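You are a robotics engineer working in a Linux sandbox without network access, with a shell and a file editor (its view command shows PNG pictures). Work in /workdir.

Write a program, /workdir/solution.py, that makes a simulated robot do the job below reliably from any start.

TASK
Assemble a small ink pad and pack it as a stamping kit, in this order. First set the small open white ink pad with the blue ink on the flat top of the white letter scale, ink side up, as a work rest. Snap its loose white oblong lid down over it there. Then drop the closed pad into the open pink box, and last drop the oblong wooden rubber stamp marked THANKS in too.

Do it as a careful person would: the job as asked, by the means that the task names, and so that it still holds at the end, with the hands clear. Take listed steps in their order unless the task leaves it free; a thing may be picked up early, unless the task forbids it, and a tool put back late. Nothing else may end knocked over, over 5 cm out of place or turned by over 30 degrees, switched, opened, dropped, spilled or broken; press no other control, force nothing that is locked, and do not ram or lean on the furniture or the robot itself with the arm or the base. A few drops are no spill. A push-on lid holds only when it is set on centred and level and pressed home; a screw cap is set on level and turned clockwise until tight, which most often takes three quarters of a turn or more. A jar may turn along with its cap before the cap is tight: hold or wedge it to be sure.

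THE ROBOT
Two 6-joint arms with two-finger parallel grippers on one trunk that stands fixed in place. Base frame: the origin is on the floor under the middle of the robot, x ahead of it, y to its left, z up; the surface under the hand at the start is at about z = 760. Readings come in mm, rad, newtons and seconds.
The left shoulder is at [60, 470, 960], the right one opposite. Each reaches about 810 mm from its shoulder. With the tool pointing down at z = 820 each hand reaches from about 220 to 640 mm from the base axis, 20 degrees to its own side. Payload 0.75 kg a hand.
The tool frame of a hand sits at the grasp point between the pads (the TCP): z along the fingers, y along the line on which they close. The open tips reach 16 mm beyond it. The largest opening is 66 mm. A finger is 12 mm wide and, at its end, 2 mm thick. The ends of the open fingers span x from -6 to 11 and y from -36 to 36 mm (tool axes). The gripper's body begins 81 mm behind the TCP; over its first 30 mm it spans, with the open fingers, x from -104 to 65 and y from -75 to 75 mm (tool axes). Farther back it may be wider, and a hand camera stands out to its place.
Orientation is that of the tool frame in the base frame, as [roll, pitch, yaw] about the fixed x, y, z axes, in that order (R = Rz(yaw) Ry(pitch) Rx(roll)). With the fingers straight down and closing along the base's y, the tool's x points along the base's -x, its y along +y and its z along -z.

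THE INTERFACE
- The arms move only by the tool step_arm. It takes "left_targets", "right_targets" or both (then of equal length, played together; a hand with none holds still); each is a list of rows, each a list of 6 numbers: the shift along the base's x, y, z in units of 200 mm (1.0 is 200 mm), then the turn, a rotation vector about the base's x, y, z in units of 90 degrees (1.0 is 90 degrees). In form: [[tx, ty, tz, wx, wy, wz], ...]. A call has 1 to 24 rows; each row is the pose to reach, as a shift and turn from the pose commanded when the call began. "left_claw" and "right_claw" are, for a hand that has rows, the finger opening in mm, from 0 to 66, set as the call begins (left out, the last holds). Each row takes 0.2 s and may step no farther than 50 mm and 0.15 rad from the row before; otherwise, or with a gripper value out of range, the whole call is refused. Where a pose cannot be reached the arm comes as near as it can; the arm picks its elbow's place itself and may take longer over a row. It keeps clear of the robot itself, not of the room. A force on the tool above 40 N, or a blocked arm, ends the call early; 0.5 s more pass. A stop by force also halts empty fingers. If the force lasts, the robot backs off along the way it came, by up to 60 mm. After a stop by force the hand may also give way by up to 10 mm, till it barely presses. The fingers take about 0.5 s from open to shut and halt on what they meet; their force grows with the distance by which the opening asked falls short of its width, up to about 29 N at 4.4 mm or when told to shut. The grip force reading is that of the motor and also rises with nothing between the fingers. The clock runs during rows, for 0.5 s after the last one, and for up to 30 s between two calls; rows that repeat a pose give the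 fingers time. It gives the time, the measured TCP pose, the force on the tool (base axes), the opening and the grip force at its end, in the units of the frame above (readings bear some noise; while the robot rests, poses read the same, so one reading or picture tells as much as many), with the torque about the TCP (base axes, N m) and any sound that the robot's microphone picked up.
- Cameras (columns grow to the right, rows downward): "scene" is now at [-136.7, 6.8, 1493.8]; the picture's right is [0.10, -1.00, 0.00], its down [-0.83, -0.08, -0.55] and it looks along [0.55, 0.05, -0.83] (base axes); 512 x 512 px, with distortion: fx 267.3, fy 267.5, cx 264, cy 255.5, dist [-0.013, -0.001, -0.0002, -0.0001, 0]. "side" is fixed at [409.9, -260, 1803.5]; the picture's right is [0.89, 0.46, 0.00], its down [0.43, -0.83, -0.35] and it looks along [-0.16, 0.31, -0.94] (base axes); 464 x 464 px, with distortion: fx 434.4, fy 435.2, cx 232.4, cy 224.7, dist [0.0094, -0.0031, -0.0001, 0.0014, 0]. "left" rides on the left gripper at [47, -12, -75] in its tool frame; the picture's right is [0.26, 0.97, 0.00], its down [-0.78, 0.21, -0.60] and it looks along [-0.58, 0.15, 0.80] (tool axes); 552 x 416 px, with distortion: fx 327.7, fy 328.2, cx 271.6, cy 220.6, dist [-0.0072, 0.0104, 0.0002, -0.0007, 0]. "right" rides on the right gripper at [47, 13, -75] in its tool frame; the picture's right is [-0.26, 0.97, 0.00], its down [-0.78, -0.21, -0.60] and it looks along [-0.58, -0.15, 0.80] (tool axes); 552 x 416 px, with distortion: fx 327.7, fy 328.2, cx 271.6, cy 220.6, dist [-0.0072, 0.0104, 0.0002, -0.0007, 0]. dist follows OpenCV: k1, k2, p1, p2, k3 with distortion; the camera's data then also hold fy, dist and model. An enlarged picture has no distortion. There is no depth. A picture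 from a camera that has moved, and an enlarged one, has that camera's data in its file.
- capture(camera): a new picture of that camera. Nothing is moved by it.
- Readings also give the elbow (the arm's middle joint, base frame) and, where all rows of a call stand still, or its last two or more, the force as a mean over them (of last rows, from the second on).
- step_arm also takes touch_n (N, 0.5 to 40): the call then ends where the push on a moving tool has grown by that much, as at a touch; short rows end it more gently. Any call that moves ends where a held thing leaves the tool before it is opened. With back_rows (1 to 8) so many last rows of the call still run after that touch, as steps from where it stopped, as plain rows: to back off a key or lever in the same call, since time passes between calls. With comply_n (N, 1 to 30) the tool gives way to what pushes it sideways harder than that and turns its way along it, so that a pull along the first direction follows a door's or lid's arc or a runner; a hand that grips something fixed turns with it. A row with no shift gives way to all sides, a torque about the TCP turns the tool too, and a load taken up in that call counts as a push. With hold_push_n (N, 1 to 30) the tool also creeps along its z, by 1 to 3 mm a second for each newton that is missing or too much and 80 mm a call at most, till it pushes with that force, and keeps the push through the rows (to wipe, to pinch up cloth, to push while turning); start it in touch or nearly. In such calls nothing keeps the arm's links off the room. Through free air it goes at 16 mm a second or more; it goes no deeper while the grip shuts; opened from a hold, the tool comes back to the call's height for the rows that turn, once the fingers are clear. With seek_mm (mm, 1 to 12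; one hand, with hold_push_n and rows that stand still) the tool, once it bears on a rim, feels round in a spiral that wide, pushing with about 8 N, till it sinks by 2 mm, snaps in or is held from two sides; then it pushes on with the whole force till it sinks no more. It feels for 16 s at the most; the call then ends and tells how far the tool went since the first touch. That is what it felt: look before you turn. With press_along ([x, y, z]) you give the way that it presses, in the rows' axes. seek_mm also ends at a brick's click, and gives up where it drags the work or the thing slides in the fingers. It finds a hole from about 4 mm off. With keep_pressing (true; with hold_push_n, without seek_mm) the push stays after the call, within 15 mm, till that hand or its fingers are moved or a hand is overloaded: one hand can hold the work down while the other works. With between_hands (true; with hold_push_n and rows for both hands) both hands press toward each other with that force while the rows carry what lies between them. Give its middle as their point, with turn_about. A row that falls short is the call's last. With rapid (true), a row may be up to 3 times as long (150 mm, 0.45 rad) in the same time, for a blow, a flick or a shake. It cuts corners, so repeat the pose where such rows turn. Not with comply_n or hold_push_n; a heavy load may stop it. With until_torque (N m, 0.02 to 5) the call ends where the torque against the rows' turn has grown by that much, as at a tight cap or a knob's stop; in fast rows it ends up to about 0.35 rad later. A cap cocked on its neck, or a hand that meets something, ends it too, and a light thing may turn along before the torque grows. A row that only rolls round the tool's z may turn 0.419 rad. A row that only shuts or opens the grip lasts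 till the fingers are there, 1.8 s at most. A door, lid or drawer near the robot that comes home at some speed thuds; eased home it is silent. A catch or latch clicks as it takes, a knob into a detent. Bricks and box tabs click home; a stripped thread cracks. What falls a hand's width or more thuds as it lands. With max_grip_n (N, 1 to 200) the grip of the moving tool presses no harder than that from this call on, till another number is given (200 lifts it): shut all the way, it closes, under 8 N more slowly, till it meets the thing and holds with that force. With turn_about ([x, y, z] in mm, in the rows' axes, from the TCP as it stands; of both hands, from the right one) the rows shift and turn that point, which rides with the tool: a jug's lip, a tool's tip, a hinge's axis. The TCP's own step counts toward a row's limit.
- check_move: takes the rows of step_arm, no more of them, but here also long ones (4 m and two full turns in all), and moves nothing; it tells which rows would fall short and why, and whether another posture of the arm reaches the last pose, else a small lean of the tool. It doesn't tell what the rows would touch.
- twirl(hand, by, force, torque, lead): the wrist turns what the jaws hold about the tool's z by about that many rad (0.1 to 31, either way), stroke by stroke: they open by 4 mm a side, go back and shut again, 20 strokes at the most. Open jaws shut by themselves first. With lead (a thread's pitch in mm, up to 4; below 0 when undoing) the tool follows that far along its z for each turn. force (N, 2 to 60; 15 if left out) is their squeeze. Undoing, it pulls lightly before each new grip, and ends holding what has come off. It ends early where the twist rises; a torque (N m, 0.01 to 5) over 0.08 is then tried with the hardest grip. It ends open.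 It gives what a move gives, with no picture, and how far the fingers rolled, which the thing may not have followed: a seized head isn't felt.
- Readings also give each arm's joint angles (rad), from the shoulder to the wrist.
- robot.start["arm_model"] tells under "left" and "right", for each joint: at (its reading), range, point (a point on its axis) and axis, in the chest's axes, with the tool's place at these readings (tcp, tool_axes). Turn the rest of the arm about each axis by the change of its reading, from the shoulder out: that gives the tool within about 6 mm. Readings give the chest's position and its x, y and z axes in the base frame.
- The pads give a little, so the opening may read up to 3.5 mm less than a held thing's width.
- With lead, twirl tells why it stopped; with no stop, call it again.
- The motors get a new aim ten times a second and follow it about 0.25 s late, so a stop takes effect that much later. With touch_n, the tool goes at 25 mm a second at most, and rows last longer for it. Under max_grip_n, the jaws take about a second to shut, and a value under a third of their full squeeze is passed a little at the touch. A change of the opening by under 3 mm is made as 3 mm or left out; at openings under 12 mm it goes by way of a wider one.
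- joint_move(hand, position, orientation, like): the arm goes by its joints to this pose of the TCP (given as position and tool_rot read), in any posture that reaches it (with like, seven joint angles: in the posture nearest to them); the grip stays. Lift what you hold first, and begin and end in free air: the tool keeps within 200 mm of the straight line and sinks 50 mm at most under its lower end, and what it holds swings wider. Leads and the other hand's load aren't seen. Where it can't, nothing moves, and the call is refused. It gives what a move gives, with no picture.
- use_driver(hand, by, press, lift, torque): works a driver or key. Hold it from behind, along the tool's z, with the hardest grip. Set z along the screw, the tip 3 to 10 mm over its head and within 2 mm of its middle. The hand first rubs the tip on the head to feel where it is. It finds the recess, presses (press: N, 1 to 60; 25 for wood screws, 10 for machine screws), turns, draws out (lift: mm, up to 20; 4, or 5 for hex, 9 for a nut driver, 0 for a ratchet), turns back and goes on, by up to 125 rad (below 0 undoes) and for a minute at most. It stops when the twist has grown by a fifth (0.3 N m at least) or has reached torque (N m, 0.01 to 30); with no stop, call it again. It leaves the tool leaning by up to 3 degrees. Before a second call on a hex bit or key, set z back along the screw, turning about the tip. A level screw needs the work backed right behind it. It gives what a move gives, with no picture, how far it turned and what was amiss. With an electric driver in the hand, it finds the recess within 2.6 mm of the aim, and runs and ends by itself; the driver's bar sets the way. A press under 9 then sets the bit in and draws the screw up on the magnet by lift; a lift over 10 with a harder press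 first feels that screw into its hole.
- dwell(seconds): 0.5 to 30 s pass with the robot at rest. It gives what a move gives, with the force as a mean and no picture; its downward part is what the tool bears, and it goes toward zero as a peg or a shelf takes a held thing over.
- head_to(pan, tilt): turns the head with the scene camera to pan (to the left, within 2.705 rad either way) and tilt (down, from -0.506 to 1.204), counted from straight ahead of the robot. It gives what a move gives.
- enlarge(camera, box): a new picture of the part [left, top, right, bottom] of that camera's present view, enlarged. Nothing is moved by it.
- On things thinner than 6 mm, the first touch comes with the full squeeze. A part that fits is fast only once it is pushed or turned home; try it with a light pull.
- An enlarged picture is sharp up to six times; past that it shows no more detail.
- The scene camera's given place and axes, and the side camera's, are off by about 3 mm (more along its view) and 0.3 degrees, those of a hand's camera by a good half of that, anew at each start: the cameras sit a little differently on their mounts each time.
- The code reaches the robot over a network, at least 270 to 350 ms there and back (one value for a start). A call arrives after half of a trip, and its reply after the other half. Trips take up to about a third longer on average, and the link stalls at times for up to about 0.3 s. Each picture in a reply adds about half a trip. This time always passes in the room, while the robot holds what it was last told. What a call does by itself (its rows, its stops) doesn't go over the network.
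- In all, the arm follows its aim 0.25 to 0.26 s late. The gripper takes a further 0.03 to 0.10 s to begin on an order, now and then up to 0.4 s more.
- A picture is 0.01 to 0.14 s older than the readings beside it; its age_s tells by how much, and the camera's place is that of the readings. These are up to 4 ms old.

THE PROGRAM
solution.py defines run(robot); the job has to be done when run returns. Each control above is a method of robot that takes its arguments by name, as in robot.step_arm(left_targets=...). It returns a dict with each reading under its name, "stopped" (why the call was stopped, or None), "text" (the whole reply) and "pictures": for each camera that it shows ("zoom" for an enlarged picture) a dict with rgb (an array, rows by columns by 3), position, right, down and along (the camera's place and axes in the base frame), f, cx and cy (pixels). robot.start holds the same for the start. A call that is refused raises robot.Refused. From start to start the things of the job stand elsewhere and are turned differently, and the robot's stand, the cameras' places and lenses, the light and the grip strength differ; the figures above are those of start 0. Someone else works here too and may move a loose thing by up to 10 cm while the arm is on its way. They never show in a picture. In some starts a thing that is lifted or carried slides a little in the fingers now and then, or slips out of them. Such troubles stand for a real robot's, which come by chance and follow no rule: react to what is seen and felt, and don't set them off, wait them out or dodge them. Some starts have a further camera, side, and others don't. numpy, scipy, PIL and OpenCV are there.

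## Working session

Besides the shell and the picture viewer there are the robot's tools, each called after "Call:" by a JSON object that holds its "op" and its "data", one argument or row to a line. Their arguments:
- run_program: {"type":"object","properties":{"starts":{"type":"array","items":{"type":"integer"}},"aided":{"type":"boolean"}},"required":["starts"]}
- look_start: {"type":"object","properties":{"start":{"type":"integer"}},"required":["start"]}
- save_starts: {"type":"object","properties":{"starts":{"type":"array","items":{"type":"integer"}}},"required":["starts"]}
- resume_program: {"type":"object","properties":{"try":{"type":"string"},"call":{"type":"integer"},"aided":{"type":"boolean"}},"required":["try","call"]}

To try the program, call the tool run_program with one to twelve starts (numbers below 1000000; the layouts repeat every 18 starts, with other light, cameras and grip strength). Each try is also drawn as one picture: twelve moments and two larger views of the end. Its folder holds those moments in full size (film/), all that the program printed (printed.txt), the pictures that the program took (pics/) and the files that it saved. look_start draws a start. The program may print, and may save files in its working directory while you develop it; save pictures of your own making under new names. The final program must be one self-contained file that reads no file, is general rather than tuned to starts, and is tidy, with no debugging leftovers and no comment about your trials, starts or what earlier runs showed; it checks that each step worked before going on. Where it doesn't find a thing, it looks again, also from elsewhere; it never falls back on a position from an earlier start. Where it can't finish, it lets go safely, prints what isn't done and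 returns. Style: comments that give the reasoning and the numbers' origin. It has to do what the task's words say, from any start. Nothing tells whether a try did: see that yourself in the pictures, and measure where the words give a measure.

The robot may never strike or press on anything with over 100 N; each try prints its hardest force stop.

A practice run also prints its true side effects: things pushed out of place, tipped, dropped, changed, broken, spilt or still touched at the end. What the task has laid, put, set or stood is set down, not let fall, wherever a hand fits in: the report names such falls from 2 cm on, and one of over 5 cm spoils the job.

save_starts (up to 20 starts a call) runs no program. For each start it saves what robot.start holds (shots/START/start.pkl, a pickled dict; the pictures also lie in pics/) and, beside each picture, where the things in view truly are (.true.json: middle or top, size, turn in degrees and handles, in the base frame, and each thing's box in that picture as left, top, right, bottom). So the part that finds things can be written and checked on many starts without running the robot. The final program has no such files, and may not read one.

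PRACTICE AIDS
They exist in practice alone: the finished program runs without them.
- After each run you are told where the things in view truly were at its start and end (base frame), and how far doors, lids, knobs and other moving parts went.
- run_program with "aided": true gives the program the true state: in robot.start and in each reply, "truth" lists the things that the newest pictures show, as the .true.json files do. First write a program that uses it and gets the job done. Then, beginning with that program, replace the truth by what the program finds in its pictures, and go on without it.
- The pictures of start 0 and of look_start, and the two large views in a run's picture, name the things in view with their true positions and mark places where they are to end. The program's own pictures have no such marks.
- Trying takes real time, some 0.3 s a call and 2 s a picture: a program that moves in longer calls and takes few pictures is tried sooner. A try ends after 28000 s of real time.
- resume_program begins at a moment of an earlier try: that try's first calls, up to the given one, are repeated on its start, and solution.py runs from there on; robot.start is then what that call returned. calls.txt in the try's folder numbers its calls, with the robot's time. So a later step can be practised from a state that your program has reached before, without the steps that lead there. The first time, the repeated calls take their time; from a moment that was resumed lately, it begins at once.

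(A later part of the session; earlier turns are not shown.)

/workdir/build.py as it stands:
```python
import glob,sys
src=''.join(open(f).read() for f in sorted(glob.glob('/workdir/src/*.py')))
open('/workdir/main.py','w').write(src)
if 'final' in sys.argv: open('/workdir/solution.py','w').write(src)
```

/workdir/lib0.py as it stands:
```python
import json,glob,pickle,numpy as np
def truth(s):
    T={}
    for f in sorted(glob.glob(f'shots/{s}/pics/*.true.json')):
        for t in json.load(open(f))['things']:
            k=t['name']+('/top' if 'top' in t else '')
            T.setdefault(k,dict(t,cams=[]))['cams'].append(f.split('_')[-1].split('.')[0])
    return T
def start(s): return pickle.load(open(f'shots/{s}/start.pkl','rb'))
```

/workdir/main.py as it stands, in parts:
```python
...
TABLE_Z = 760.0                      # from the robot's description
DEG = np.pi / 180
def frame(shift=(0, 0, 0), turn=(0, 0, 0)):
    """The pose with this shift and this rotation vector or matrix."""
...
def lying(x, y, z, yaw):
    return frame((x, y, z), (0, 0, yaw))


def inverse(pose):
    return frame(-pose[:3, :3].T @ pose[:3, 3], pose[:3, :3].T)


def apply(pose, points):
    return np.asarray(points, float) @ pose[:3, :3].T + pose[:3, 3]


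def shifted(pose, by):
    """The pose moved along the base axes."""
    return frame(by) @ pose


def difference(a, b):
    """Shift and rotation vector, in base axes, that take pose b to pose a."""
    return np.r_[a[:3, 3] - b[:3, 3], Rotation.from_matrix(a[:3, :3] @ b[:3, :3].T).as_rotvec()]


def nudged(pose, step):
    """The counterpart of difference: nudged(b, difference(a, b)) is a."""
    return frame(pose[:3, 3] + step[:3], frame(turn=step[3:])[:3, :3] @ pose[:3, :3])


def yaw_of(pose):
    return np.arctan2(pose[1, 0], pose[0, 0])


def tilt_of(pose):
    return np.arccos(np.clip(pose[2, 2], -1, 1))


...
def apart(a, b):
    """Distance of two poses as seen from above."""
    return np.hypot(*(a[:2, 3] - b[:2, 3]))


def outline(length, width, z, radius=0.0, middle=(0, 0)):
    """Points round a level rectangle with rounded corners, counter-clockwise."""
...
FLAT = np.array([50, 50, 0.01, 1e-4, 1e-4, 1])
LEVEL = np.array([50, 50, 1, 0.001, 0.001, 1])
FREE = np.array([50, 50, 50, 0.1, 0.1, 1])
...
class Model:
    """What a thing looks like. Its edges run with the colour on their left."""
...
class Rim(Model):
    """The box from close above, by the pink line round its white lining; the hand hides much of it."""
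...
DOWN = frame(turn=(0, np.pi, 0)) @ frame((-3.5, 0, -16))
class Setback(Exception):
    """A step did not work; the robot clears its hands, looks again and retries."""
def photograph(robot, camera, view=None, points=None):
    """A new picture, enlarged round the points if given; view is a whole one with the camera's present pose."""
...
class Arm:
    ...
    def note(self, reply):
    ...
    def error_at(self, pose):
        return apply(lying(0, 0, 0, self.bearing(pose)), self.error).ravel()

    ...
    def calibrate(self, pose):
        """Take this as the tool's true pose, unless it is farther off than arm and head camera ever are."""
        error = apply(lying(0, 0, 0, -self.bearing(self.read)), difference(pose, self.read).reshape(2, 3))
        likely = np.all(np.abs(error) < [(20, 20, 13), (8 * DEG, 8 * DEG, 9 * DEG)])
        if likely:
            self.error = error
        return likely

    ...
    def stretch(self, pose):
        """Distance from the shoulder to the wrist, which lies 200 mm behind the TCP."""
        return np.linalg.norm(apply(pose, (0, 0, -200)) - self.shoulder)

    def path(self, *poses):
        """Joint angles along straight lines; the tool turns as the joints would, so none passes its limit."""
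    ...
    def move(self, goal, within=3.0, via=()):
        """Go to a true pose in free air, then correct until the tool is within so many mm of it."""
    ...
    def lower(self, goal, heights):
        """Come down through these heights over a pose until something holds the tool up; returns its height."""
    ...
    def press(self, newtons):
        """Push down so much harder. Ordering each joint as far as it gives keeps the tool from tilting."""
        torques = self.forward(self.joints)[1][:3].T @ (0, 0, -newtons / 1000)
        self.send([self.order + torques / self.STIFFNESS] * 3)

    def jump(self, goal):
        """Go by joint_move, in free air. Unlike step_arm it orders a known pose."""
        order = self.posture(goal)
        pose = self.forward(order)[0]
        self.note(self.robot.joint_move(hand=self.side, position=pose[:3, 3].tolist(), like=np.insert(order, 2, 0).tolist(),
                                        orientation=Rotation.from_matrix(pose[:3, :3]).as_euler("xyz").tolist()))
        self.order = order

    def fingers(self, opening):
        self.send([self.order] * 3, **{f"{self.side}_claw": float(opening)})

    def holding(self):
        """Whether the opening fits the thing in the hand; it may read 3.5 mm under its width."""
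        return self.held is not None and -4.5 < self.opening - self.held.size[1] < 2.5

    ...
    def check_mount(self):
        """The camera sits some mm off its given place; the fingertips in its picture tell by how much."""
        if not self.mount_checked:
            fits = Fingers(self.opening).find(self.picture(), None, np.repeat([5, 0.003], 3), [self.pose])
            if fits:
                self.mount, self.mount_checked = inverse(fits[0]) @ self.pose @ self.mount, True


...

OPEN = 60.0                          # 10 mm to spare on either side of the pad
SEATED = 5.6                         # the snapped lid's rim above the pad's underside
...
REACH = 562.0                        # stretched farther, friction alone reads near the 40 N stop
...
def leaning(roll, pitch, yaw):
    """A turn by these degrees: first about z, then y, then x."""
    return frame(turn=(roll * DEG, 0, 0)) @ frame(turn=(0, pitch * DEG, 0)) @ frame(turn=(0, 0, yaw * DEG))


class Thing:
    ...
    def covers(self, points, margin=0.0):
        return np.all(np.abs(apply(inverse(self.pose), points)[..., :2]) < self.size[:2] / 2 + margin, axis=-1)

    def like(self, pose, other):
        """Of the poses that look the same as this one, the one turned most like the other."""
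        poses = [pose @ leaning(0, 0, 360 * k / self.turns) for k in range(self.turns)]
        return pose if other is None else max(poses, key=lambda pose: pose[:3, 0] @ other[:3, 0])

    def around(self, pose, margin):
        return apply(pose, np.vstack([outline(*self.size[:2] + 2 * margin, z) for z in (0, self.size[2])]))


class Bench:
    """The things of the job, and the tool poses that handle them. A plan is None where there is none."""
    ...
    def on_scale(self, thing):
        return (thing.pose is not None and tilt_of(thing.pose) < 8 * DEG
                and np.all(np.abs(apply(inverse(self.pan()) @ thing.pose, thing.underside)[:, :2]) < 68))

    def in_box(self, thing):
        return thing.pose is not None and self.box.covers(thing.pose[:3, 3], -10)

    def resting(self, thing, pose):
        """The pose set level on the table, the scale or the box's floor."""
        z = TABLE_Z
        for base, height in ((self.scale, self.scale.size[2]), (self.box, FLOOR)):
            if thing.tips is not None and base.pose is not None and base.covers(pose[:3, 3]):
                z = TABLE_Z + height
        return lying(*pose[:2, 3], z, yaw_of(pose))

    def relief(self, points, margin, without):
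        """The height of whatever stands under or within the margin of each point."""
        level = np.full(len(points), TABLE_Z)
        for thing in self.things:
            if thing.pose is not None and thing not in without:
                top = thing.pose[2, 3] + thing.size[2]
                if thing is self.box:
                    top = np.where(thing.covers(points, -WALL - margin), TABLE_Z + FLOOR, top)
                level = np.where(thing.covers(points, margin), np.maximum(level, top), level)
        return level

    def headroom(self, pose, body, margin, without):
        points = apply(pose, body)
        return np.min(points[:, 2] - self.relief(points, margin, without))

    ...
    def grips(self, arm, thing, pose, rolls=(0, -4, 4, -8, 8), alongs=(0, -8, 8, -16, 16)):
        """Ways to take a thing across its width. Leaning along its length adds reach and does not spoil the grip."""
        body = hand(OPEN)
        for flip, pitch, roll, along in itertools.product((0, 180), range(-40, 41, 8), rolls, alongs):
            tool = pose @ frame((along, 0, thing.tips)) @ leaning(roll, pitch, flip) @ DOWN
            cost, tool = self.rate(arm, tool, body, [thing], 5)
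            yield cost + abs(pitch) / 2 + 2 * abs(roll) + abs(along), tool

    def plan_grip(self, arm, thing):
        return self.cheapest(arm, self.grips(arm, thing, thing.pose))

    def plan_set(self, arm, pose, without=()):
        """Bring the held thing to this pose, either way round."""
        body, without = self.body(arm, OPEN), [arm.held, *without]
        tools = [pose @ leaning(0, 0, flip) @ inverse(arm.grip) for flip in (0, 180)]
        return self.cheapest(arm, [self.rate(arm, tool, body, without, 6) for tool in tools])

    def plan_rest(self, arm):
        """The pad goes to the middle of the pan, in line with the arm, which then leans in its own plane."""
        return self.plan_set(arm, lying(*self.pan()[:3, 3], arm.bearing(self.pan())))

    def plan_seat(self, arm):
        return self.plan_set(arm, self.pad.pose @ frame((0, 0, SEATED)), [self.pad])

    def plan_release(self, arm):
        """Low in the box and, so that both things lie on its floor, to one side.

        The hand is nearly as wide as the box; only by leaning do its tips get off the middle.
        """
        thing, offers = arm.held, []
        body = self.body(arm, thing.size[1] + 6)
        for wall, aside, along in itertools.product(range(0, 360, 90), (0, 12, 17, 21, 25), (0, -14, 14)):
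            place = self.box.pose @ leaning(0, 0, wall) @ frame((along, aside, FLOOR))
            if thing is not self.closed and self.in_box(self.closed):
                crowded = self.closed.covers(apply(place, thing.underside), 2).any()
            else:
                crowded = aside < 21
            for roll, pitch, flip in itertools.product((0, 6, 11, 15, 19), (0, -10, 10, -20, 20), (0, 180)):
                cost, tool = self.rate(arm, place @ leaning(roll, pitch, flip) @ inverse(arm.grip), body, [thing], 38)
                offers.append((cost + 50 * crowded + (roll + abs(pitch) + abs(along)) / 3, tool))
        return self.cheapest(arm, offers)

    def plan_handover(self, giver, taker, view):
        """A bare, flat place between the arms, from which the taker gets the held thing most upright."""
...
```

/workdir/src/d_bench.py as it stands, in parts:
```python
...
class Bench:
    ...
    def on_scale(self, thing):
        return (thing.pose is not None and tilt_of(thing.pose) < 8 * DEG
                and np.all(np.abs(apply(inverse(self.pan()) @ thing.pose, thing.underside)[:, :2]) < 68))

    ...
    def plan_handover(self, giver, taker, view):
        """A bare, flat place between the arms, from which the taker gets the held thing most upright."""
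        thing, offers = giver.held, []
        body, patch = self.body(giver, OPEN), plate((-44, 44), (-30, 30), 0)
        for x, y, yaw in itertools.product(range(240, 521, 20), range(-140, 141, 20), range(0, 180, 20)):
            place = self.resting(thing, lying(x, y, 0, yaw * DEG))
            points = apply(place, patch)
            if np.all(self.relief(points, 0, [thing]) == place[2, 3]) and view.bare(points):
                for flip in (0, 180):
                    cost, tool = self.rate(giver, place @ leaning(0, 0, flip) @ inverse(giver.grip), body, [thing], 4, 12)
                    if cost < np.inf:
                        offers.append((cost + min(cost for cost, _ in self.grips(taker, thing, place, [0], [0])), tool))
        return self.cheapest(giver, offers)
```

```bash
cd /workdir && python3 - <<'EOF'
p='src/d_bench.py'; s=open(p).read()
s=s.replace("OPEN = 60.0                          # 10 mm to spare on either side of the pad","OPEN = 54.0                          # 7 mm to spare on either side of the pad")
s=s.replace("yield cost + abs(pitch) / 2 + 2 * abs(roll) + abs(along), tool","yield cost + abs(pitch) / 2 + 4 * abs(roll) + abs(along), tool")
s=s.replace('''            if thing is not self.closed and self.in_box(self.closed):
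                crowded = self.closed.covers(apply(place, thing.underside), 2).any()
            else:
                crowded = aside < 21
''','''            if thing is self.closed and aside < 21:
                continue
            crowded = thing is not self.closed and self.closed.covers(apply(place, thing.underside), 2).any()
''')
s=s.replace("body, [thing], 38)","body, [thing], 34)")
open(p,'w').write(s)
EOF
cat > src/e_job.py <<'EOF'


# ---------------------------------------------------------------------------
# The job
# ---------------------------------------------------------------------------

class Job:
    def __init__(self, robot):
        self.robot, self.bench = robot, Bench()
        self.arms = [Arm(robot, "left"), Arm(robot, "right")]
        self.view = None                         # the head's whole picture, with both hands parked
        self.pressed = False                     # whether the lid was pressed since the ink was last seen
        # Where the lid is aimed, in mm along and across the pad; it slips over the ink from 2.5 mm off.
        self.aims = itertools.cycle([(0, 0), (0, 0), (0, 2), (0, -2), (2, 0), (-2, 0)])
        self.steps = [("set the ink pad on the scale", self.rest_pad),
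                      ("snap the lid on", self.snap_lid),
                      ("drop the closed pad into the box", lambda: self.pack(self.bench.closed)),
                      ("drop the stamp into the box", lambda: self.pack(self.bench.stamp))]

    # Looking

    def glance(self, thing, guess):
        """Look closely with the head at where the thing is thought to be."""
        guess = self.bench.resting(thing, guess)
        picture = photograph(self.robot, "scene", self.view, thing.around(guess, 25))
        fits = thing.model.find(picture, guess[2, 3], FLAT, [guess])
        if fits:
            self.bench.sighted(thing, fits[0])
        return bool(fits)

    def survey(self, thing):
        """Look with the head: where the thing was, then over the whole table in three parts."""
        if thing.pose is not None and self.glance(thing, thing.pose):
            return True
        for y in sorted((0, 330, -330), key=lambda y: 0 if thing.pose is None else abs(y - thing.pose[1, 3])):
            picture = photograph(self.robot, "scene", self.view, outline(420, 440, TABLE_Z, middle=(410, y)))
            if any(self.glance(thing, guess) for guess in thing.model.find(picture, TABLE_Z, FLAT)):
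                return True
        return False

    def search(self, thing):
        """Look from above with a free hand, also behind and into the box."""
        bench = self.bench
        places = [(x, y) for x in (400, 260) for y in (130, -130, 420, -420)]
        likely = next((known.pose[:2, 3] for known in (thing, bench.box) if known.pose is not None), (400, 0))
        places += [] if bench.box.pose is None else [bench.box.pose[:2, 3] - (50, 0)]
        for x, y in sorted(places, key=lambda place: np.hypot(*np.add(place, (70, 0)) - likely)):
            arm, goal = self.arms[int(y < 0)], lying(x, y, TABLE_Z + 230, 0) @ DOWN
            if arm.held is None and arm.stretch(goal) < REACH:
                self.travel(arm, goal, within=10)
                fits = thing.model.find(arm.picture(), TABLE_Z, FREE)
                if fits:
                    bench.sighted(thing, bench.resting(thing, fits[0]))
                    thing.surveyed = False
                    return True
        return False

    def find(self, thing):
        return self.survey(thing) or self.search(thing)

    def need(self, thing):
        if not self.find(thing):
            raise Setback(f"the {thing.name} is nowhere to be seen")

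    def look(self, arm, thing, model=None, give=FREE):
        """Find a near thing with the hand's camera. As it lies level at a known height, it shows where the hand truly is."""
        model = model or thing.model
        for points in (thing.around(thing.pose, 20), None):
            fits = model.find(arm.picture(points), thing.pose[2, 3], give, [thing.pose])
            if fits:
                seen = thing.like(fits[0], thing.pose)
                known = [thing.pose] * thing.surveyed + [self.bench.resting(thing, seen)]
                thing.pose = next((pose for pose in known if arm.calibrate(pose @ inverse(seen) @ arm.pose)), seen)
                thing.surveyed = False
                return True
        return False

    def check_grip(self, arm):
        """See how the thing sits in the fingers now: it may have slid down or swung between them."""
        thing, held = arm.held, arm.pose @ arm.grip
        if not arm.holding():
            raise Setback(f"the {thing.name} is not in the fingers")
        tips = arm.pose @ inverse(DOWN)
        guesses = [shifted(tips @ leaning(0, swing, 0) @ inverse(tips) @ held, (0, 0, -slide))
                   for slide in (0, 3, 6, 9, -3) for swing in (0, -14, 14)]
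        fits = thing.model.find(arm.picture(thing.around(held, 14)), held[2, 3], FREE, guesses)
        if fits:
            arm.grip = inverse(arm.pose) @ thing.like(fits[0], held)

    # Handling

    def travel(self, arm, goal, margin=20.0, within=3.0):
        """Go up, across and down, no higher than it takes to keep the margin; the other hand makes way."""
        for other in self.arms:
            if other is not arm and apart(other.pose, self.parking(other)) > 40:
                self.park(other)
        body = self.bench.body(arm, arm.opening)
        poses = [nudged(read, arm.error_at(read)) for read, _ in map(arm.forward, arm.path(goal))]
        level = max(pose[2, 3] - self.bench.headroom(pose, body, margin, [arm.held]) for pose in poses) + margin
        via = [shifted(pose, (0, 0, level - pose[2, 3])) for pose in (arm.pose, goal) if pose[2, 3] < level - margin / 4]
        arm.move(goal, within, via)

    def hover(self, arm, goal, back, margin=20.0, within=3.0):
        """Stand back from a tool pose along the fingers, so that the camera sees what lies there."""
        pose = goal @ frame((back / 6, 0, -back))
        short = margin - self.bench.headroom(pose, self.bench.body(arm, arm.opening), margin, [arm.held])
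        self.travel(arm, shifted(pose, (0, 0, max(0, short))), margin, within)

    @staticmethod
    def parking(arm):
        """High and to the side, out of the head's view of the work."""
        return lying(280, 420 * arm.sign, TABLE_Z + 270, 0) @ DOWN

    def park(self, arm):
        if arm.pose[2, 3] < TABLE_Z + 200:
            self.travel(arm, self.parking(arm), within=20)
        arm.jump(self.parking(arm))

    def take(self, arm, thing):
        """Close in on the thing in two stages, looking at each; start over if it has been moved."""
        arm.fingers(OPEN)
        for _ in range(4):
            goal, planned = self.bench.plan_grip(arm, thing), thing.pose
            if goal is None:
                raise Setback(f"the {arm.side} hand cannot get at the {thing.name}")
            grip = inverse(goal) @ thing.pose
            for back, margin, within in ((70, 20, 6), (20, 4, 2)):
                self.hover(arm, thing.pose @ inverse(grip), back, margin, within)
                arm.check_mount()
                if not self.look(arm, thing):
                    raise Setback(f"the {thing.name} is not where it was")
                moved = np.abs(difference(thing.pose, planned)) > np.repeat([12, 10 * DEG], 3)
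                if moved.any():
                    break
            else:
                break
        else:
            raise Setback(f"the {thing.name} keeps moving")
        goal = thing.pose @ inverse(grip)
        arm.move(goal @ frame((0, 0, -thing.size[2] + thing.tips - 3)), within=2)
        if arm.lower(goal, (4, 0)) > 5:
            raise Setback(f"a finger landed on something beside the {thing.name}")
        arm.held, arm.grip = thing, inverse(arm.pose) @ thing.pose
        arm.fingers(0)
        if not arm.holding():
            raise Setback(f"the fingers missed the {thing.name}")

    def let_go(self, arm, opening):
        thing, arm.held = arm.held, None
        thing.pose, thing.surveyed = self.bench.resting(thing, arm.pose @ arm.grip), False
        arm.fingers(opening)

    def put_down(self, arm, goal):
        """Set the held thing down gently, and see that it lies there."""
        thing, place = arm.held, goal @ arm.grip
        place = self.bench.resting(thing, place)
        self.travel(arm, shifted(goal, (0, 0, 20)))
        self.check_grip(arm)
        arm.lower(place @ inverse(arm.grip), (6, 1, -4))
        self.let_go(arm, OPEN)
        self.hover(arm, arm.pose, 50, within=10)
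        if not self.look(arm, thing):
            raise Setback(f"the {thing.name} does not lie where it was set down")

    def fetch(self, thing, toward, plan):
        """Take the thing into a hand for which there is a plan; if need be, the other hand passes it on."""
        bench = self.bench
        arms = sorted(self.arms, key=lambda arm: np.hypot(*(arm.shoulder - toward.pose[:3, 3])[:2]))
        if bench.plan_grip(arms[0], thing) is None:
            arms.reverse()
        self.take(arms[0], thing)
        if plan(arms[0]) is not None:
            return arms[0]
        self.put_down(arms[0], self.planned(bench.plan_handover(*arms, self.view)))
        self.park(arms[0])
        self.glance(thing, thing.pose)
        self.take(arms[1], thing)
        return arms[1]

    @staticmethod
    def planned(goal):
        if goal is None:
            raise Setback("the hand cannot get to the place")
        return goal

    def clear_hands(self):
        """Put back whatever is held, and park."""
        for arm in self.arms:
            arm.note(self.robot.dwell(seconds=0.5))
            try:
                if arm.holding():
                    self.put_down(arm, self.planned(self.bench.plan_set(arm, self.bench.resting(arm.held, arm.held.pose))))
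            finally:
                if arm.held:
                    self.let_go(arm, OPEN)
        for arm in sorted(self.arms, key=lambda arm: arm.pose[2, 3]):
            self.park(arm)

    # The steps

    def rest_pad(self):
        bench, pad = self.bench, self.bench.pad
        if not self.find(pad) and not bench.on_scale(pad):       # on the scale, the lid may hide it
            raise Setback("the ink pad is nowhere to be seen")
        if not bench.on_scale(pad):
            arm = self.fetch(pad, bench.scale, bench.plan_rest)
            self.glance(bench.scale, bench.scale.pose)
            self.put_down(arm, self.planned(bench.plan_rest(arm)))
            if not bench.on_scale(pad):
                raise Setback("the ink pad does not lie on the scale")

    def snap_lid(self):
        bench, pad, lid = self.bench, self.bench.pad, self.bench.lid
        self.need(lid)
        arm = self.fetch(lid, pad, bench.plan_seat)
        self.glance(pad, pad.pose)
        for attempt in range(4):
            # From 55 mm to the side, the camera sees the ink past the lid.
            self.travel(arm, self.planned(bench.plan_seat(arm)) @ frame((-22, -55 * arm.sign, -26)), margin=12)
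            self.check_grip(arm)
            if not self.look(arm, pad):
                break
            self.pressed = False
            if attempt == 3 or not bench.on_scale(pad):
                raise Setback("the lid does not go on")
            self.seat_lid(arm)
        if not self.pressed:
            raise Setback("the ink pad is not where it was")
        # No ink is left on the scale: the pad has come up with the lid, so the snap holds.
        bench.closed.pose = lid.like(pad.pose, arm.pose @ arm.grip)
        arm.held, arm.grip = bench.closed, arm.grip @ frame((0, 0, -SEATED))
        pad.pose = lid.pose = None
        del self.steps[:2]
        self.put_down(arm, self.planned(bench.plan_set(arm, bench.closed.pose)))

    def seat_lid(self, arm):
        """Lower the lid over the ink and, if it gets down to the base, press it home."""
        bench = self.bench
        seat = bench.pad.pose @ frame((*next(self.aims), SEATED))
        seat = max((seat, seat @ leaning(0, 0, 180)), key=lambda pose: pose[:3, 0] @ (arm.pose @ arm.grip)[:3, 0])
        arm.move(shifted(seat, (0, 0, 20)) @ inverse(arm.grip))
        self.check_grip(arm)
        arm.move(shifted(seat, (0, 0, 12)) @ inverse(arm.grip), within=0.8)
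        # The lid rests 1.7 mm above its seat on the base, 7 mm above it on the ink.
        if arm.lower(seat @ inverse(arm.grip), (5, 1)) < 4.4:
            self.pressed, bench.lid.pose = True, seat
            for _ in range(4):
                arm.press(7)
                if "snap" in arm.reply["text"]:
                    break

    def pack(self, thing):
        bench, box = self.bench, self.bench.box
        if not self.find(thing) and not bench.in_box(thing):
            raise Setback(f"the {thing.name} is nowhere to be seen")
        if bench.in_box(thing):
            return
        self.need(box)
        arm = self.fetch(thing, box, bench.plan_release)

        def over_box(within):
            goal = self.planned(bench.plan_release(arm))
            self.travel(arm, shifted(goal, (0, 0, TABLE_Z + box.size[2] + 24 - (goal @ arm.grip)[2, 3])), within=within)
            return goal

        for _ in range(3):
            expected = box.pose
            over_box(5)
            if not self.survey(box) or apart(box.pose, expected) < 10:
                break
        self.check_grip(arm)
        if not self.look(arm, box, Rim(), LEVEL):
            raise Setback("the box is not under the hand")
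        if arm.lower(over_box(1.5), (30, 0)) > 12:
            raise Setback("the hand does not get into the box")
        self.let_go(arm, thing.size[1] + 6)
        self.hover(arm, arm.pose, 90, within=10)
        arm.fingers(OPEN)
        if not (self.look(arm, thing) and bench.in_box(thing)):
            raise Setback(f"the {thing.name} does not show in the box")

    def work(self):
        self.robot.head_to(pan=0, tilt=0.95)     # the table's working part in the middle of the picture
        self.view = photograph(self.robot, "scene")
        self.need(self.bench.box)
        self.need(self.bench.scale)
        if self.bench.closed.pose is None:
            self.rest_pad()
            self.snap_lid()
        while self.steps:
            self.steps[0][1]()
            del self.steps[0]


def run(robot):
    job = Job(robot)
    for attempt in range(12, -2, -1):            # the last two rounds only let go and park
        try:
            job.clear_hands()
            if not job.steps or attempt <= 0:
                break
            job.work()
        except (Setback, robot.Refused) as setback:
            print("Setback:", setback)
    print("Not done: " + "; ".join(name for name, _ in job.steps) if job.steps else "Done.")
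EOF
python3 - <<'EOF'
p='/workdir/src/d_bench.py'; s=open(p).read()
s=s.replace('''    def relief(self''','''    def sighted(self, thing, pose):
        """Note what the head camera saw; what lies in the box goes along with it."""
        pose = thing.like(pose, thing.pose)
        if thing is self.box and thing.pose is not None and self.in_box(self.closed):
            self.closed.pose = pose @ inverse(thing.pose) @ self.closed.pose
        thing.pose, thing.surveyed = pose, True

    def relief(self''')
open(p,'w').write(s)
EOF
cat > wrap.py <<'EOF'
"dev wrapper: logs what the job does to log.txt"
import sys; sys.path.insert(0,'/workdir')
import main, numpy as np, builtins, traceback, time
from main import *
np.set_printoptions(linewidth=250,suppress=True,precision=1)
OUT=None; N=[0]; T=[0]; TRUTH={}
def log(*a): print(f"[{N[0]} {T[0]:.0f}s]",*a,file=OUT,flush=True)
def P(p): return 'None' if p is None else f"{p[:3,3]} y{yaw_of(p)/DEG:.1f} t{tilt_of(p)/DEG:.1f}"
def D(d): return f"{d[:3]}{d[3:]/DEG}"
NAMES={'ink pad':'blue dye ink pad','lid':'blue dye pad lid','closed pad':'blue dye pad lid','stamp':'wooden stamp','box':'gift box','scale':'letter scale'}
def tr(t):
    x=TRUTH.get(NAMES[t.name]); return '' if not x else f"TRUE {x['centre'][:2]} z{x['foot_top_z'][0]} y{x['yaw']} t{x['tilt']}"
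class Proxy:
    def __init__(s,r): s._r=r; s.start=r.start; s.Refused=r.Refused
    def __getattr__(s,n):
        f=getattr(s._r,n)
        def g(**k):
            o=f(**k); N[0]+=1; T[0]=o.get('time',T[0])
            if n in('capture','enlarge'):
                TRUTH.clear(); TRUTH.update({t['name']:t for t in o.get('truth',[]) if 'centre' in t})
            for l in o['text'].split('\n'):
                if l.startswith('heard') or 'short' in l: log('   !',l[:200])
            if o.get('stopped'): log('   STOPPED',o['stopped'])
            return o
        return g
def hook(cls,name,after,before=None):
    f=getattr(cls,name)
    def g(self,*a,**k):
        b=before(self,*a,**k) if before else None; n=N[0]
        r=f(self,*a,**k); after(self,r,b,N[0]-n,*a,**k); return r
    setattr(cls,name,g)
F=lambda s: np.round(s.reply.get(s.side+'_mean force',s.reply[s.side+'_wrist_force']))
hook(Arm,'move',lambda s,r,b,n,goal,*a,**k: log('  move',s.side[0],n,goal[:3,3],D(difference(s.pose,goal)),'F',F(s),f's{s.stretch(goal):.0f}'))
hook(Arm,'lower',lambda s,r,b,n,goal,h: log('  lower',n,h,D(difference(s.pose,goal)),'F',F(s)))
hook(Arm,'press',lambda s,r,b,n,f: log('  press',D(difference(s.pose,b)),'F',F(s)),lambda s,f:s.pose)
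hook(Arm,'fingers',lambda s,r,b,n,o: log('  fingers',o,s.opening,s.reply[s.side+'_finger_force']))
hook(Arm,'check_mount',lambda s,r,b,n: n and log('  mount',s.mount_checked,(s.mount-b)[:3,3]),lambda s:s.mount)
hook(Job,'glance',lambda s,r,b,n,t,g: log(' glance',t.name,r,P(t.pose),tr(t)))
hook(Job,'search',lambda s,r,b,n,t: log(' SEARCH',t.name,r,P(t.pose),tr(t)))
hook(Job,'look',lambda s,r,b,n,arm,t,*a: log(' look',t.name,r,n,P(t.pose),'err',D(arm.error.ravel()),'sh',SH,tr(t)))
hook(Job,'check_grip',lambda s,r,b,n,arm: log(' grip',arm.held.name,'UNSEEN' if arm.grip is b else D(difference(arm.grip,b)),arm.grip[:3,3],'sh',SH,P(arm.pose@arm.grip),tr(arm.held)),lambda s,arm:arm.grip)
for nm in('take','put_down','pack','park','clear_hands','rest_pad','snap_lid','seat_lid'):
    hook(Job,nm,lambda *a,**k:None,lambda s,*a,nm=nm,**k: log(nm.upper(),*[getattr(x,'name',getattr(x,'side','')) for x in a]))
SH=[]
_find=Model.find; _fit=Model.fit
def fit(self,*a):
    r=_fit(self,*a); SH.append(round(float(r[1]),2)); SH.sort(reverse=True); del SH[2:]; return r
def find(self,*a,**k): SH.clear(); return _find(self,*a,**k)
Model.fit=fit; Model.find=find
def run(robot):
    global OUT; OUT=open('log.txt','w')
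    def pr(*a): log('PRINT',*a); builtins.print(N[0],*a)
    main.print=pr
    try: main.run(Proxy(robot))
    except Exception: log(traceback.format_exc()); raise
EOF
cat > solution.py <<'EOF'
import sys; sys.path.insert(0,'/workdir')
from wrap import run
EOF
python3 build.py; export OMP_NUM_THREADS=1; python3 -c "import wrap"; python3 t7.py | cut -c1-200
```

```text
0 lid l [ 0. -0.  3.] p-8 r4 s558 j6 0.9 | relay [280.   0. 760.] s523 .] p0 r-0 s521  | pad r [ 0. 20. 31.] p-0 r-15 s502 j6 0.3 | stamp r [ -0. -19.  31.] p0 r15 s495 j6 -0.1 2s
1 lid l [0. 0. 2.] p-24 r0 s533 j6 1.2 | relay [260.   0. 760.] s514 .] p0 r-0 s514  | pad r [-20.  -0.  31.] p15 r-0 s477 j6 -0.5 | stamp r [23. -0. 31.] p-15 r0 s524 j6 -0.9 3s
2 lid l [0. 0. 2.] p-24 r0 s533 j6 1.2 | relay [260.   0. 760.] s515 3.] p0 r0 s514  | pad r [20.  0. 31.] p-15 r0 s480 j6 0.5 | stamp r [-23.   0.  31.] p15 r-0 s526 j6 0.9 2s
3 lid l [0. 0. 3.] p-32 r0 s547 j6 1.3 | relay [320.  20. 760.] s522 .] p-8 r-0 s528 | pad r [  1. -20.  32.] p2 r15 s508 j6 -0.5 | stamp r [ 0. 23. 31.] p0 r-15 s548 j6 -0.8 2s
4 lid l [0. 0. 3.] p-32 r0 s560 j6 1.3 | relay [260. -20. 760.] s533 .] p0 r-0 s496  | pad r [ 0. 20. 31.] p-0 r-15 s469 j6 -0.9 | stamp r [ -0. -19.  31.] p0 r15 s423 j6 -0.4 3s
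5 lid l [ 8. -0.  5.] p-8 r8 s553 j6 0.8 | pad l [-20. -15.  39.] p15 r-10 s551 j6 -0.5 | stamp r [23. -0. 31.] p-15 r0 s523 j6 -0.7 1s
6 lid l [0. 0. 2.] p-24 r0 s533 j6 1.2 | relay [340. 140. 778.] s437 .] p40 r0 s541  | pad NONE | stamp r [ 0.  0. 16.] p0 r-0 s462 j6 -0.5 2s
7 lid l [0. 0. 2.] p-8 r0 s533 j6 0.9 | pad l [20.  0. 37.] p-19 r0 s555 j6 -1.3 | stamp r [-19.   0.  31.] p15 r-0 s531 j6 -0.0 1s
8 lid l [0. 0. 2.] p-24 r0 s533 j6 1.2 | pad l [20.  0. 31.] p-15 r0 s559 j6 0.9 | stamp r [-19.   0.  31.] p15 r-0 s461 j6 0.9 1s
9 lid l [8. 0. 2.] p-16 r0 s555 j6 1.0 | pad l [-20. -15.  39.] p15 r-10 s554 j6 -0.5 | stamp r [23.  0. 31.] p-15 r0 s502 j6 -0.6 1s
10 lid l [0. 0. 2.] p-24 r0 s533 j6 1.2 | pad l [-1. 20. 39.] p-10 r-15 s557 j6 -0.6 | stamp r [  0. -23.  31.] p0 r15 s480 j6 -0.5 1s
11 lid l [ 8. -0.  6.] p-8 r8 s553 j6 0.8 | relay [260.  20. 760.] s496 3.] p0 r0 s533  | pad r [ 0. 20. 31.] p-0 r-15 s495 j6 0.2 | stamp r [  0. -23.  31.] p0 r15 s520 j6 0.5 2s
12 lid l [0. 0. 3.] p-40 r0 s549 j6 1.5 | relay [260. -20. 760.] s533 3.] p0 r0 s496  | pad r [-0. 20. 31.] p0 r-15 s477 j6 0.5 | stamp r [  0. -19.  31.] p0 r15 s458 j6 -0.0 3s
13 lid l [-0.  0.  2.] p-16 r0 s551 j6 1.0 | pad l [-20.  -1.  39.] p15 r-10 s548 j6 -0.8 | stamp r [23.  0. 31.] p-15 r0 s496 j6 -0.4 1s
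14 lid l [16.  0.  3.] p-32 r0 s557 j6 1.2 | pad l [20.  0. 31.] p-15 r0 s545 j6 -0.6 | stamp r [-23.  -0.  31.] p15 r-0 s551 j6 -0.4 1s
15 lid l [0. 0. 3.] p-32 r0 s547 j6 1.3 | relay [320.  20. 760.] s523 3.] p0 r0 s558  | pad r [20.  0. 31.] p-15 r0 s488 j6 0.8 | stamp r [-19.  -0.  31.] p15 r-0 s445 j6 0.3 2s
16 lid l [0. 0. 2.] p-24 r0 s533 j6 1.2 | pad l [  0. -20.  31.] p0 r15 s562 j6 1.5 | stamp r [-0. 19. 31.] p0 r-15 s457 j6 0.4 2s
17 lid l [0. 0. 2.] p-24 r0 s533 j6 1.2 | relay [260.  20. 760.] s496 3.] p0 r0 s533  | pad r [ 0. 20. 31.] p-0 r-15 s439 j6 -0.8 | stamp r [  0. -19.  31.] p0 r15 s396 j6 -0.3 3s
```

```bash
cd /workdir && python3 - <<'EOF'
p='src/d_bench.py'; s=open(p).read()
s=s.replace("body, [thing], 34)","body, [thing], 38)")
s=s.replace("range(-140, 141, 20)","range(-260, 141, 20)")
open(p,'w').write(s)
p='src/e_job.py'; s=open(p).read()
def cut(a,b,new):
    global s
    i=s.index(a); j=s.index(b,i) if b else len(s); s=s[:i]+new+s[j:]
cut('        self.steps = [','\n    # Looking','''        self.packed = []
''')
cut('    def find(self, thing):','    def look(self','')
cut('    def fetch(self','    @staticmethod\n    def planned','''    def fetch(self, thing, toward, plan):
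        """Get the thing into a hand for which there is a plan; if need be, set it down on the way and take it anew."""
        bench = self.bench
        if thing.pose is None or toward.pose is None:
            raise Setback(f"the {thing.name} or the {toward.name} is nowhere to be seen")
        near, far = sorted(self.arms, key=lambda arm: np.hypot(*(arm.shoulder - toward.pose[:3, 3])[:2]))
        arm = far if bench.plan_grip(near, thing) is None else near
        for _ in range(3):
            self.take(arm, thing)
            if plan(arm) is not None:
                return arm
            self.put_down(arm, self.planned(bench.plan_handover(arm, near, self.view)))
            self.park(arm)
            self.glance(thing, thing.pose)
            arm = near
        raise Setback(f"no hand gets the {thing.name} to the {toward.name}")

''')
s=s.replace('''        if not self.find(pad) and not bench.on_scale(pad):       # on the scale, the lid may hide it
            raise Setback("the ink pad is nowhere to be seen")
''','')
s=s.replace("        self.need(lid)\n","")
s=s.replace("        del self.steps[:2]\n","")
s=s.replace('''        if not self.find(thing) and not bench.in_box(thing):
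            raise Setback(f"the {thing.name} is nowhere to be seen")
        if bench.in_box(thing):
            return
        self.need(box)
''','')
cut('    def work(self',None,'''    def work(self):
        """Find the things, then do what is left to do."""
        bench = self.bench
        self.robot.head_to(pan=0, tilt=0.95)     # the table's working part in the middle of the picture
        self.view = photograph(self.robot, "scene")
        parts = [bench.pad, bench.lid] if bench.closed.pose is None else [bench.closed]
        wanted = [thing for thing in (bench.box, bench.scale, *parts, bench.stamp) if thing not in self.packed]
        for thing in [thing for thing in wanted if not self.survey(thing)]:
            self.search(thing)
        if bench.box.pose is None or bench.scale.pose is None:
            raise Setback("the box or the scale is nowhere to be seen")
        if bench.closed.pose is None:
            self.rest_pad()
            self.snap_lid()
        for thing in (bench.closed, bench.stamp):
            if thing not in self.packed:
                if not bench.in_box(thing):
                    self.pack(thing)
                self.packed.append(thing)

    def left_to_do(self):
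        bench, shut = self.bench, self.bench.closed.pose is not None
        steps = {"set the ink pad on the scale": shut or bench.on_scale(bench.pad),
                 "snap the lid on": shut,
                 "drop the closed pad into the box": bench.closed in self.packed,
                 "drop the stamp into the box": bench.stamp in self.packed}
        return [step for step, done in steps.items() if not done]


def run(robot):
    job = Job(robot)
    for tries_left in range(12, -2, -1):         # the last two rounds only let go and park
        try:
            job.clear_hands()
            if tries_left <= 0 or not job.left_to_do():
                break
            job.work()
        except (Setback, robot.Refused) as setback:
            print("Setback:", setback)
    print("Not done: " + "; ".join(job.left_to_do()) if job.left_to_do() else "Done.")
''')
open(p,'w').write(s)
p='src/d_bench.py'; s=open(p).read()
s=s.replace("return (thing.pose is not None and tilt_of","return (thing.pose is not None and self.scale.pose is not None and tilt_of")
open(p,'w').write(s)
EOF
python3 build.py; export OMP_NUM_THREADS=1; python3 -c "import wrap"; python3 t7.py 5 6 9 17| cut -c1-200
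```

```text
5 lid l [ 8. -0.  5.] p-8 r8 s553 j6 0.8 | pad l [-20.  -1.  44.] p14 r-20 s534 j6 -0.7 | stamp r [23. -0. 31.] p-15 r0 s523 j6 -0.7 1s
6 lid l [0. 0. 2.] p-24 r0 s533 j6 1.2 | pad l [  1. -20.  44.] p20 r14 s553 j6 -0.6 | stamp r [ 0. 23. 31.] p0 r-15 s479 j6 -0.7 1s
9 lid l [8. 0. 2.] p-16 r0 s555 j6 1.0 | pad l [-20.  -1.  44.] p14 r-20 s536 j6 -0.7 | stamp r [23.  0. 31.] p-15 r0 s502 j6 -0.6 1s
17 lid l [0. 0. 2.] p-24 r0 s533 j6 1.2 | relay [260.  20. 760.] s496 3.] p0 r0 s533  | pad r [ 0. 20. 31.] p-0 r-15 s439 j6 -0.8 | stamp r [  0. -19.  31.] p0 r15 s396 j6 -0.3 2s
```

Call:
{"op": "run_program", "data": {
  "starts": [0],
  "aided": true
}}

```text
start 0: the program ran to its end; ended at 333 s after 188 calls; force stops 0; side effects: none; picture: runs/017_start0/film.png
truly, at the start (base frame, mm): blue dye ink pad middle [345.0, 450.0, 767.0], turned -101.0 degrees; letter scale pan top [388.0, 170.0, 778.0], turned -90.0 degrees; gift box top [378.0, -95.0, 764.0], turned -136.0 degrees; wooden stamp middle [376.0, -282.0, 772.0], turned 102.0 degrees; gift box middle [378.0, -95.0, 808.0], turned -136.0 degrees; letter scale tare button middle [284.0, 115.0, 779.0], slid to -0.0 (shut 0.0, open 2.0); letter scale middle [370.0, 170.0, 769.0], turned -90.0 degrees; blue dye pad lid middle [460.0, 40.0, 766.0], turned -90.0 degrees
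truly, at the end (base frame, mm): blue dye ink pad middle [363.0, -79.0, 771.0], turned 133.0 degrees; letter scale pan top [388.0, 170.0, 778.0], turned -90.0 degrees; gift box top [378.0, -95.0, 764.0], turned -136.0 degrees; wooden stamp middle [395.0, -116.0, 776.0], turned 46.0 degrees; letter scale middle [370.0, 170.0, 769.0], turned -90.0 degrees; yellow blending tool middle [560.0, -355.0, 796.0], turned -90.0 degrees; letter scale tare button middle [284.0, 115.0, 779.0], slid to -0.0 (shut 0.0, open 2.0); clear top plate middle [382.0, 672.0, 761.0], turned -92.0 degrees; gift box middle [378.0, -95.0, 808.0], turned -136.0 degrees; peach card blank front middle [610.0, 465.0, 764.0], turned to 2.4 degrees (shut 0.0, open 178.0); blue dye pad lid middle [363.0, -79.0, 776.0], turned 134.0 degrees; peach card blank middle [610.0, 465.0, 760.0], turned -92.0 degrees; pink blending tool middle [630.0, -355.0, 796.0], turned -90.0 degrees
truly, parts that move: letter scale tare button slides from 0 (shut) to 2 (open) mm: -0 at the start, -0 to -0 on the way, -0 at the end; peach card blank front turns from 0 (shut) to 178 (open) degrees: 2.4 at the start, 2.4 to 2.4 on the way, 2.4 at the end; top paper chest drawer slides from 0 (shut) to 495 (open) mm: 0 at the start, 0 to 0 on the way, 0 at the end; leaf folder flap turns from 0 (shut) to 178 (open) degrees: -0 at the start, -0 to -0 on the way, -0 at the end; second paper chest drawer slides from 0 (shut) to 495 (open) mm: 0 at the start, 0 to 0 on the way, 0 at the end; flower folder flap turns from 0 (shut) to 178 (open) degrees: -0 at the start, -0 to -0 on the way, -0 at the end; dragonfly greeting card front turns from 0 (shut) to 178 (open) degrees: -0 at the start, -0 to -0 on the way, -0 at the end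; orange card flap turns from 0 (shut) to 178 (open) degrees: -0 at the start, -0 to -0 on the way, -0 at the end
140 Setback: the box is not under the hand
188 Done.
```

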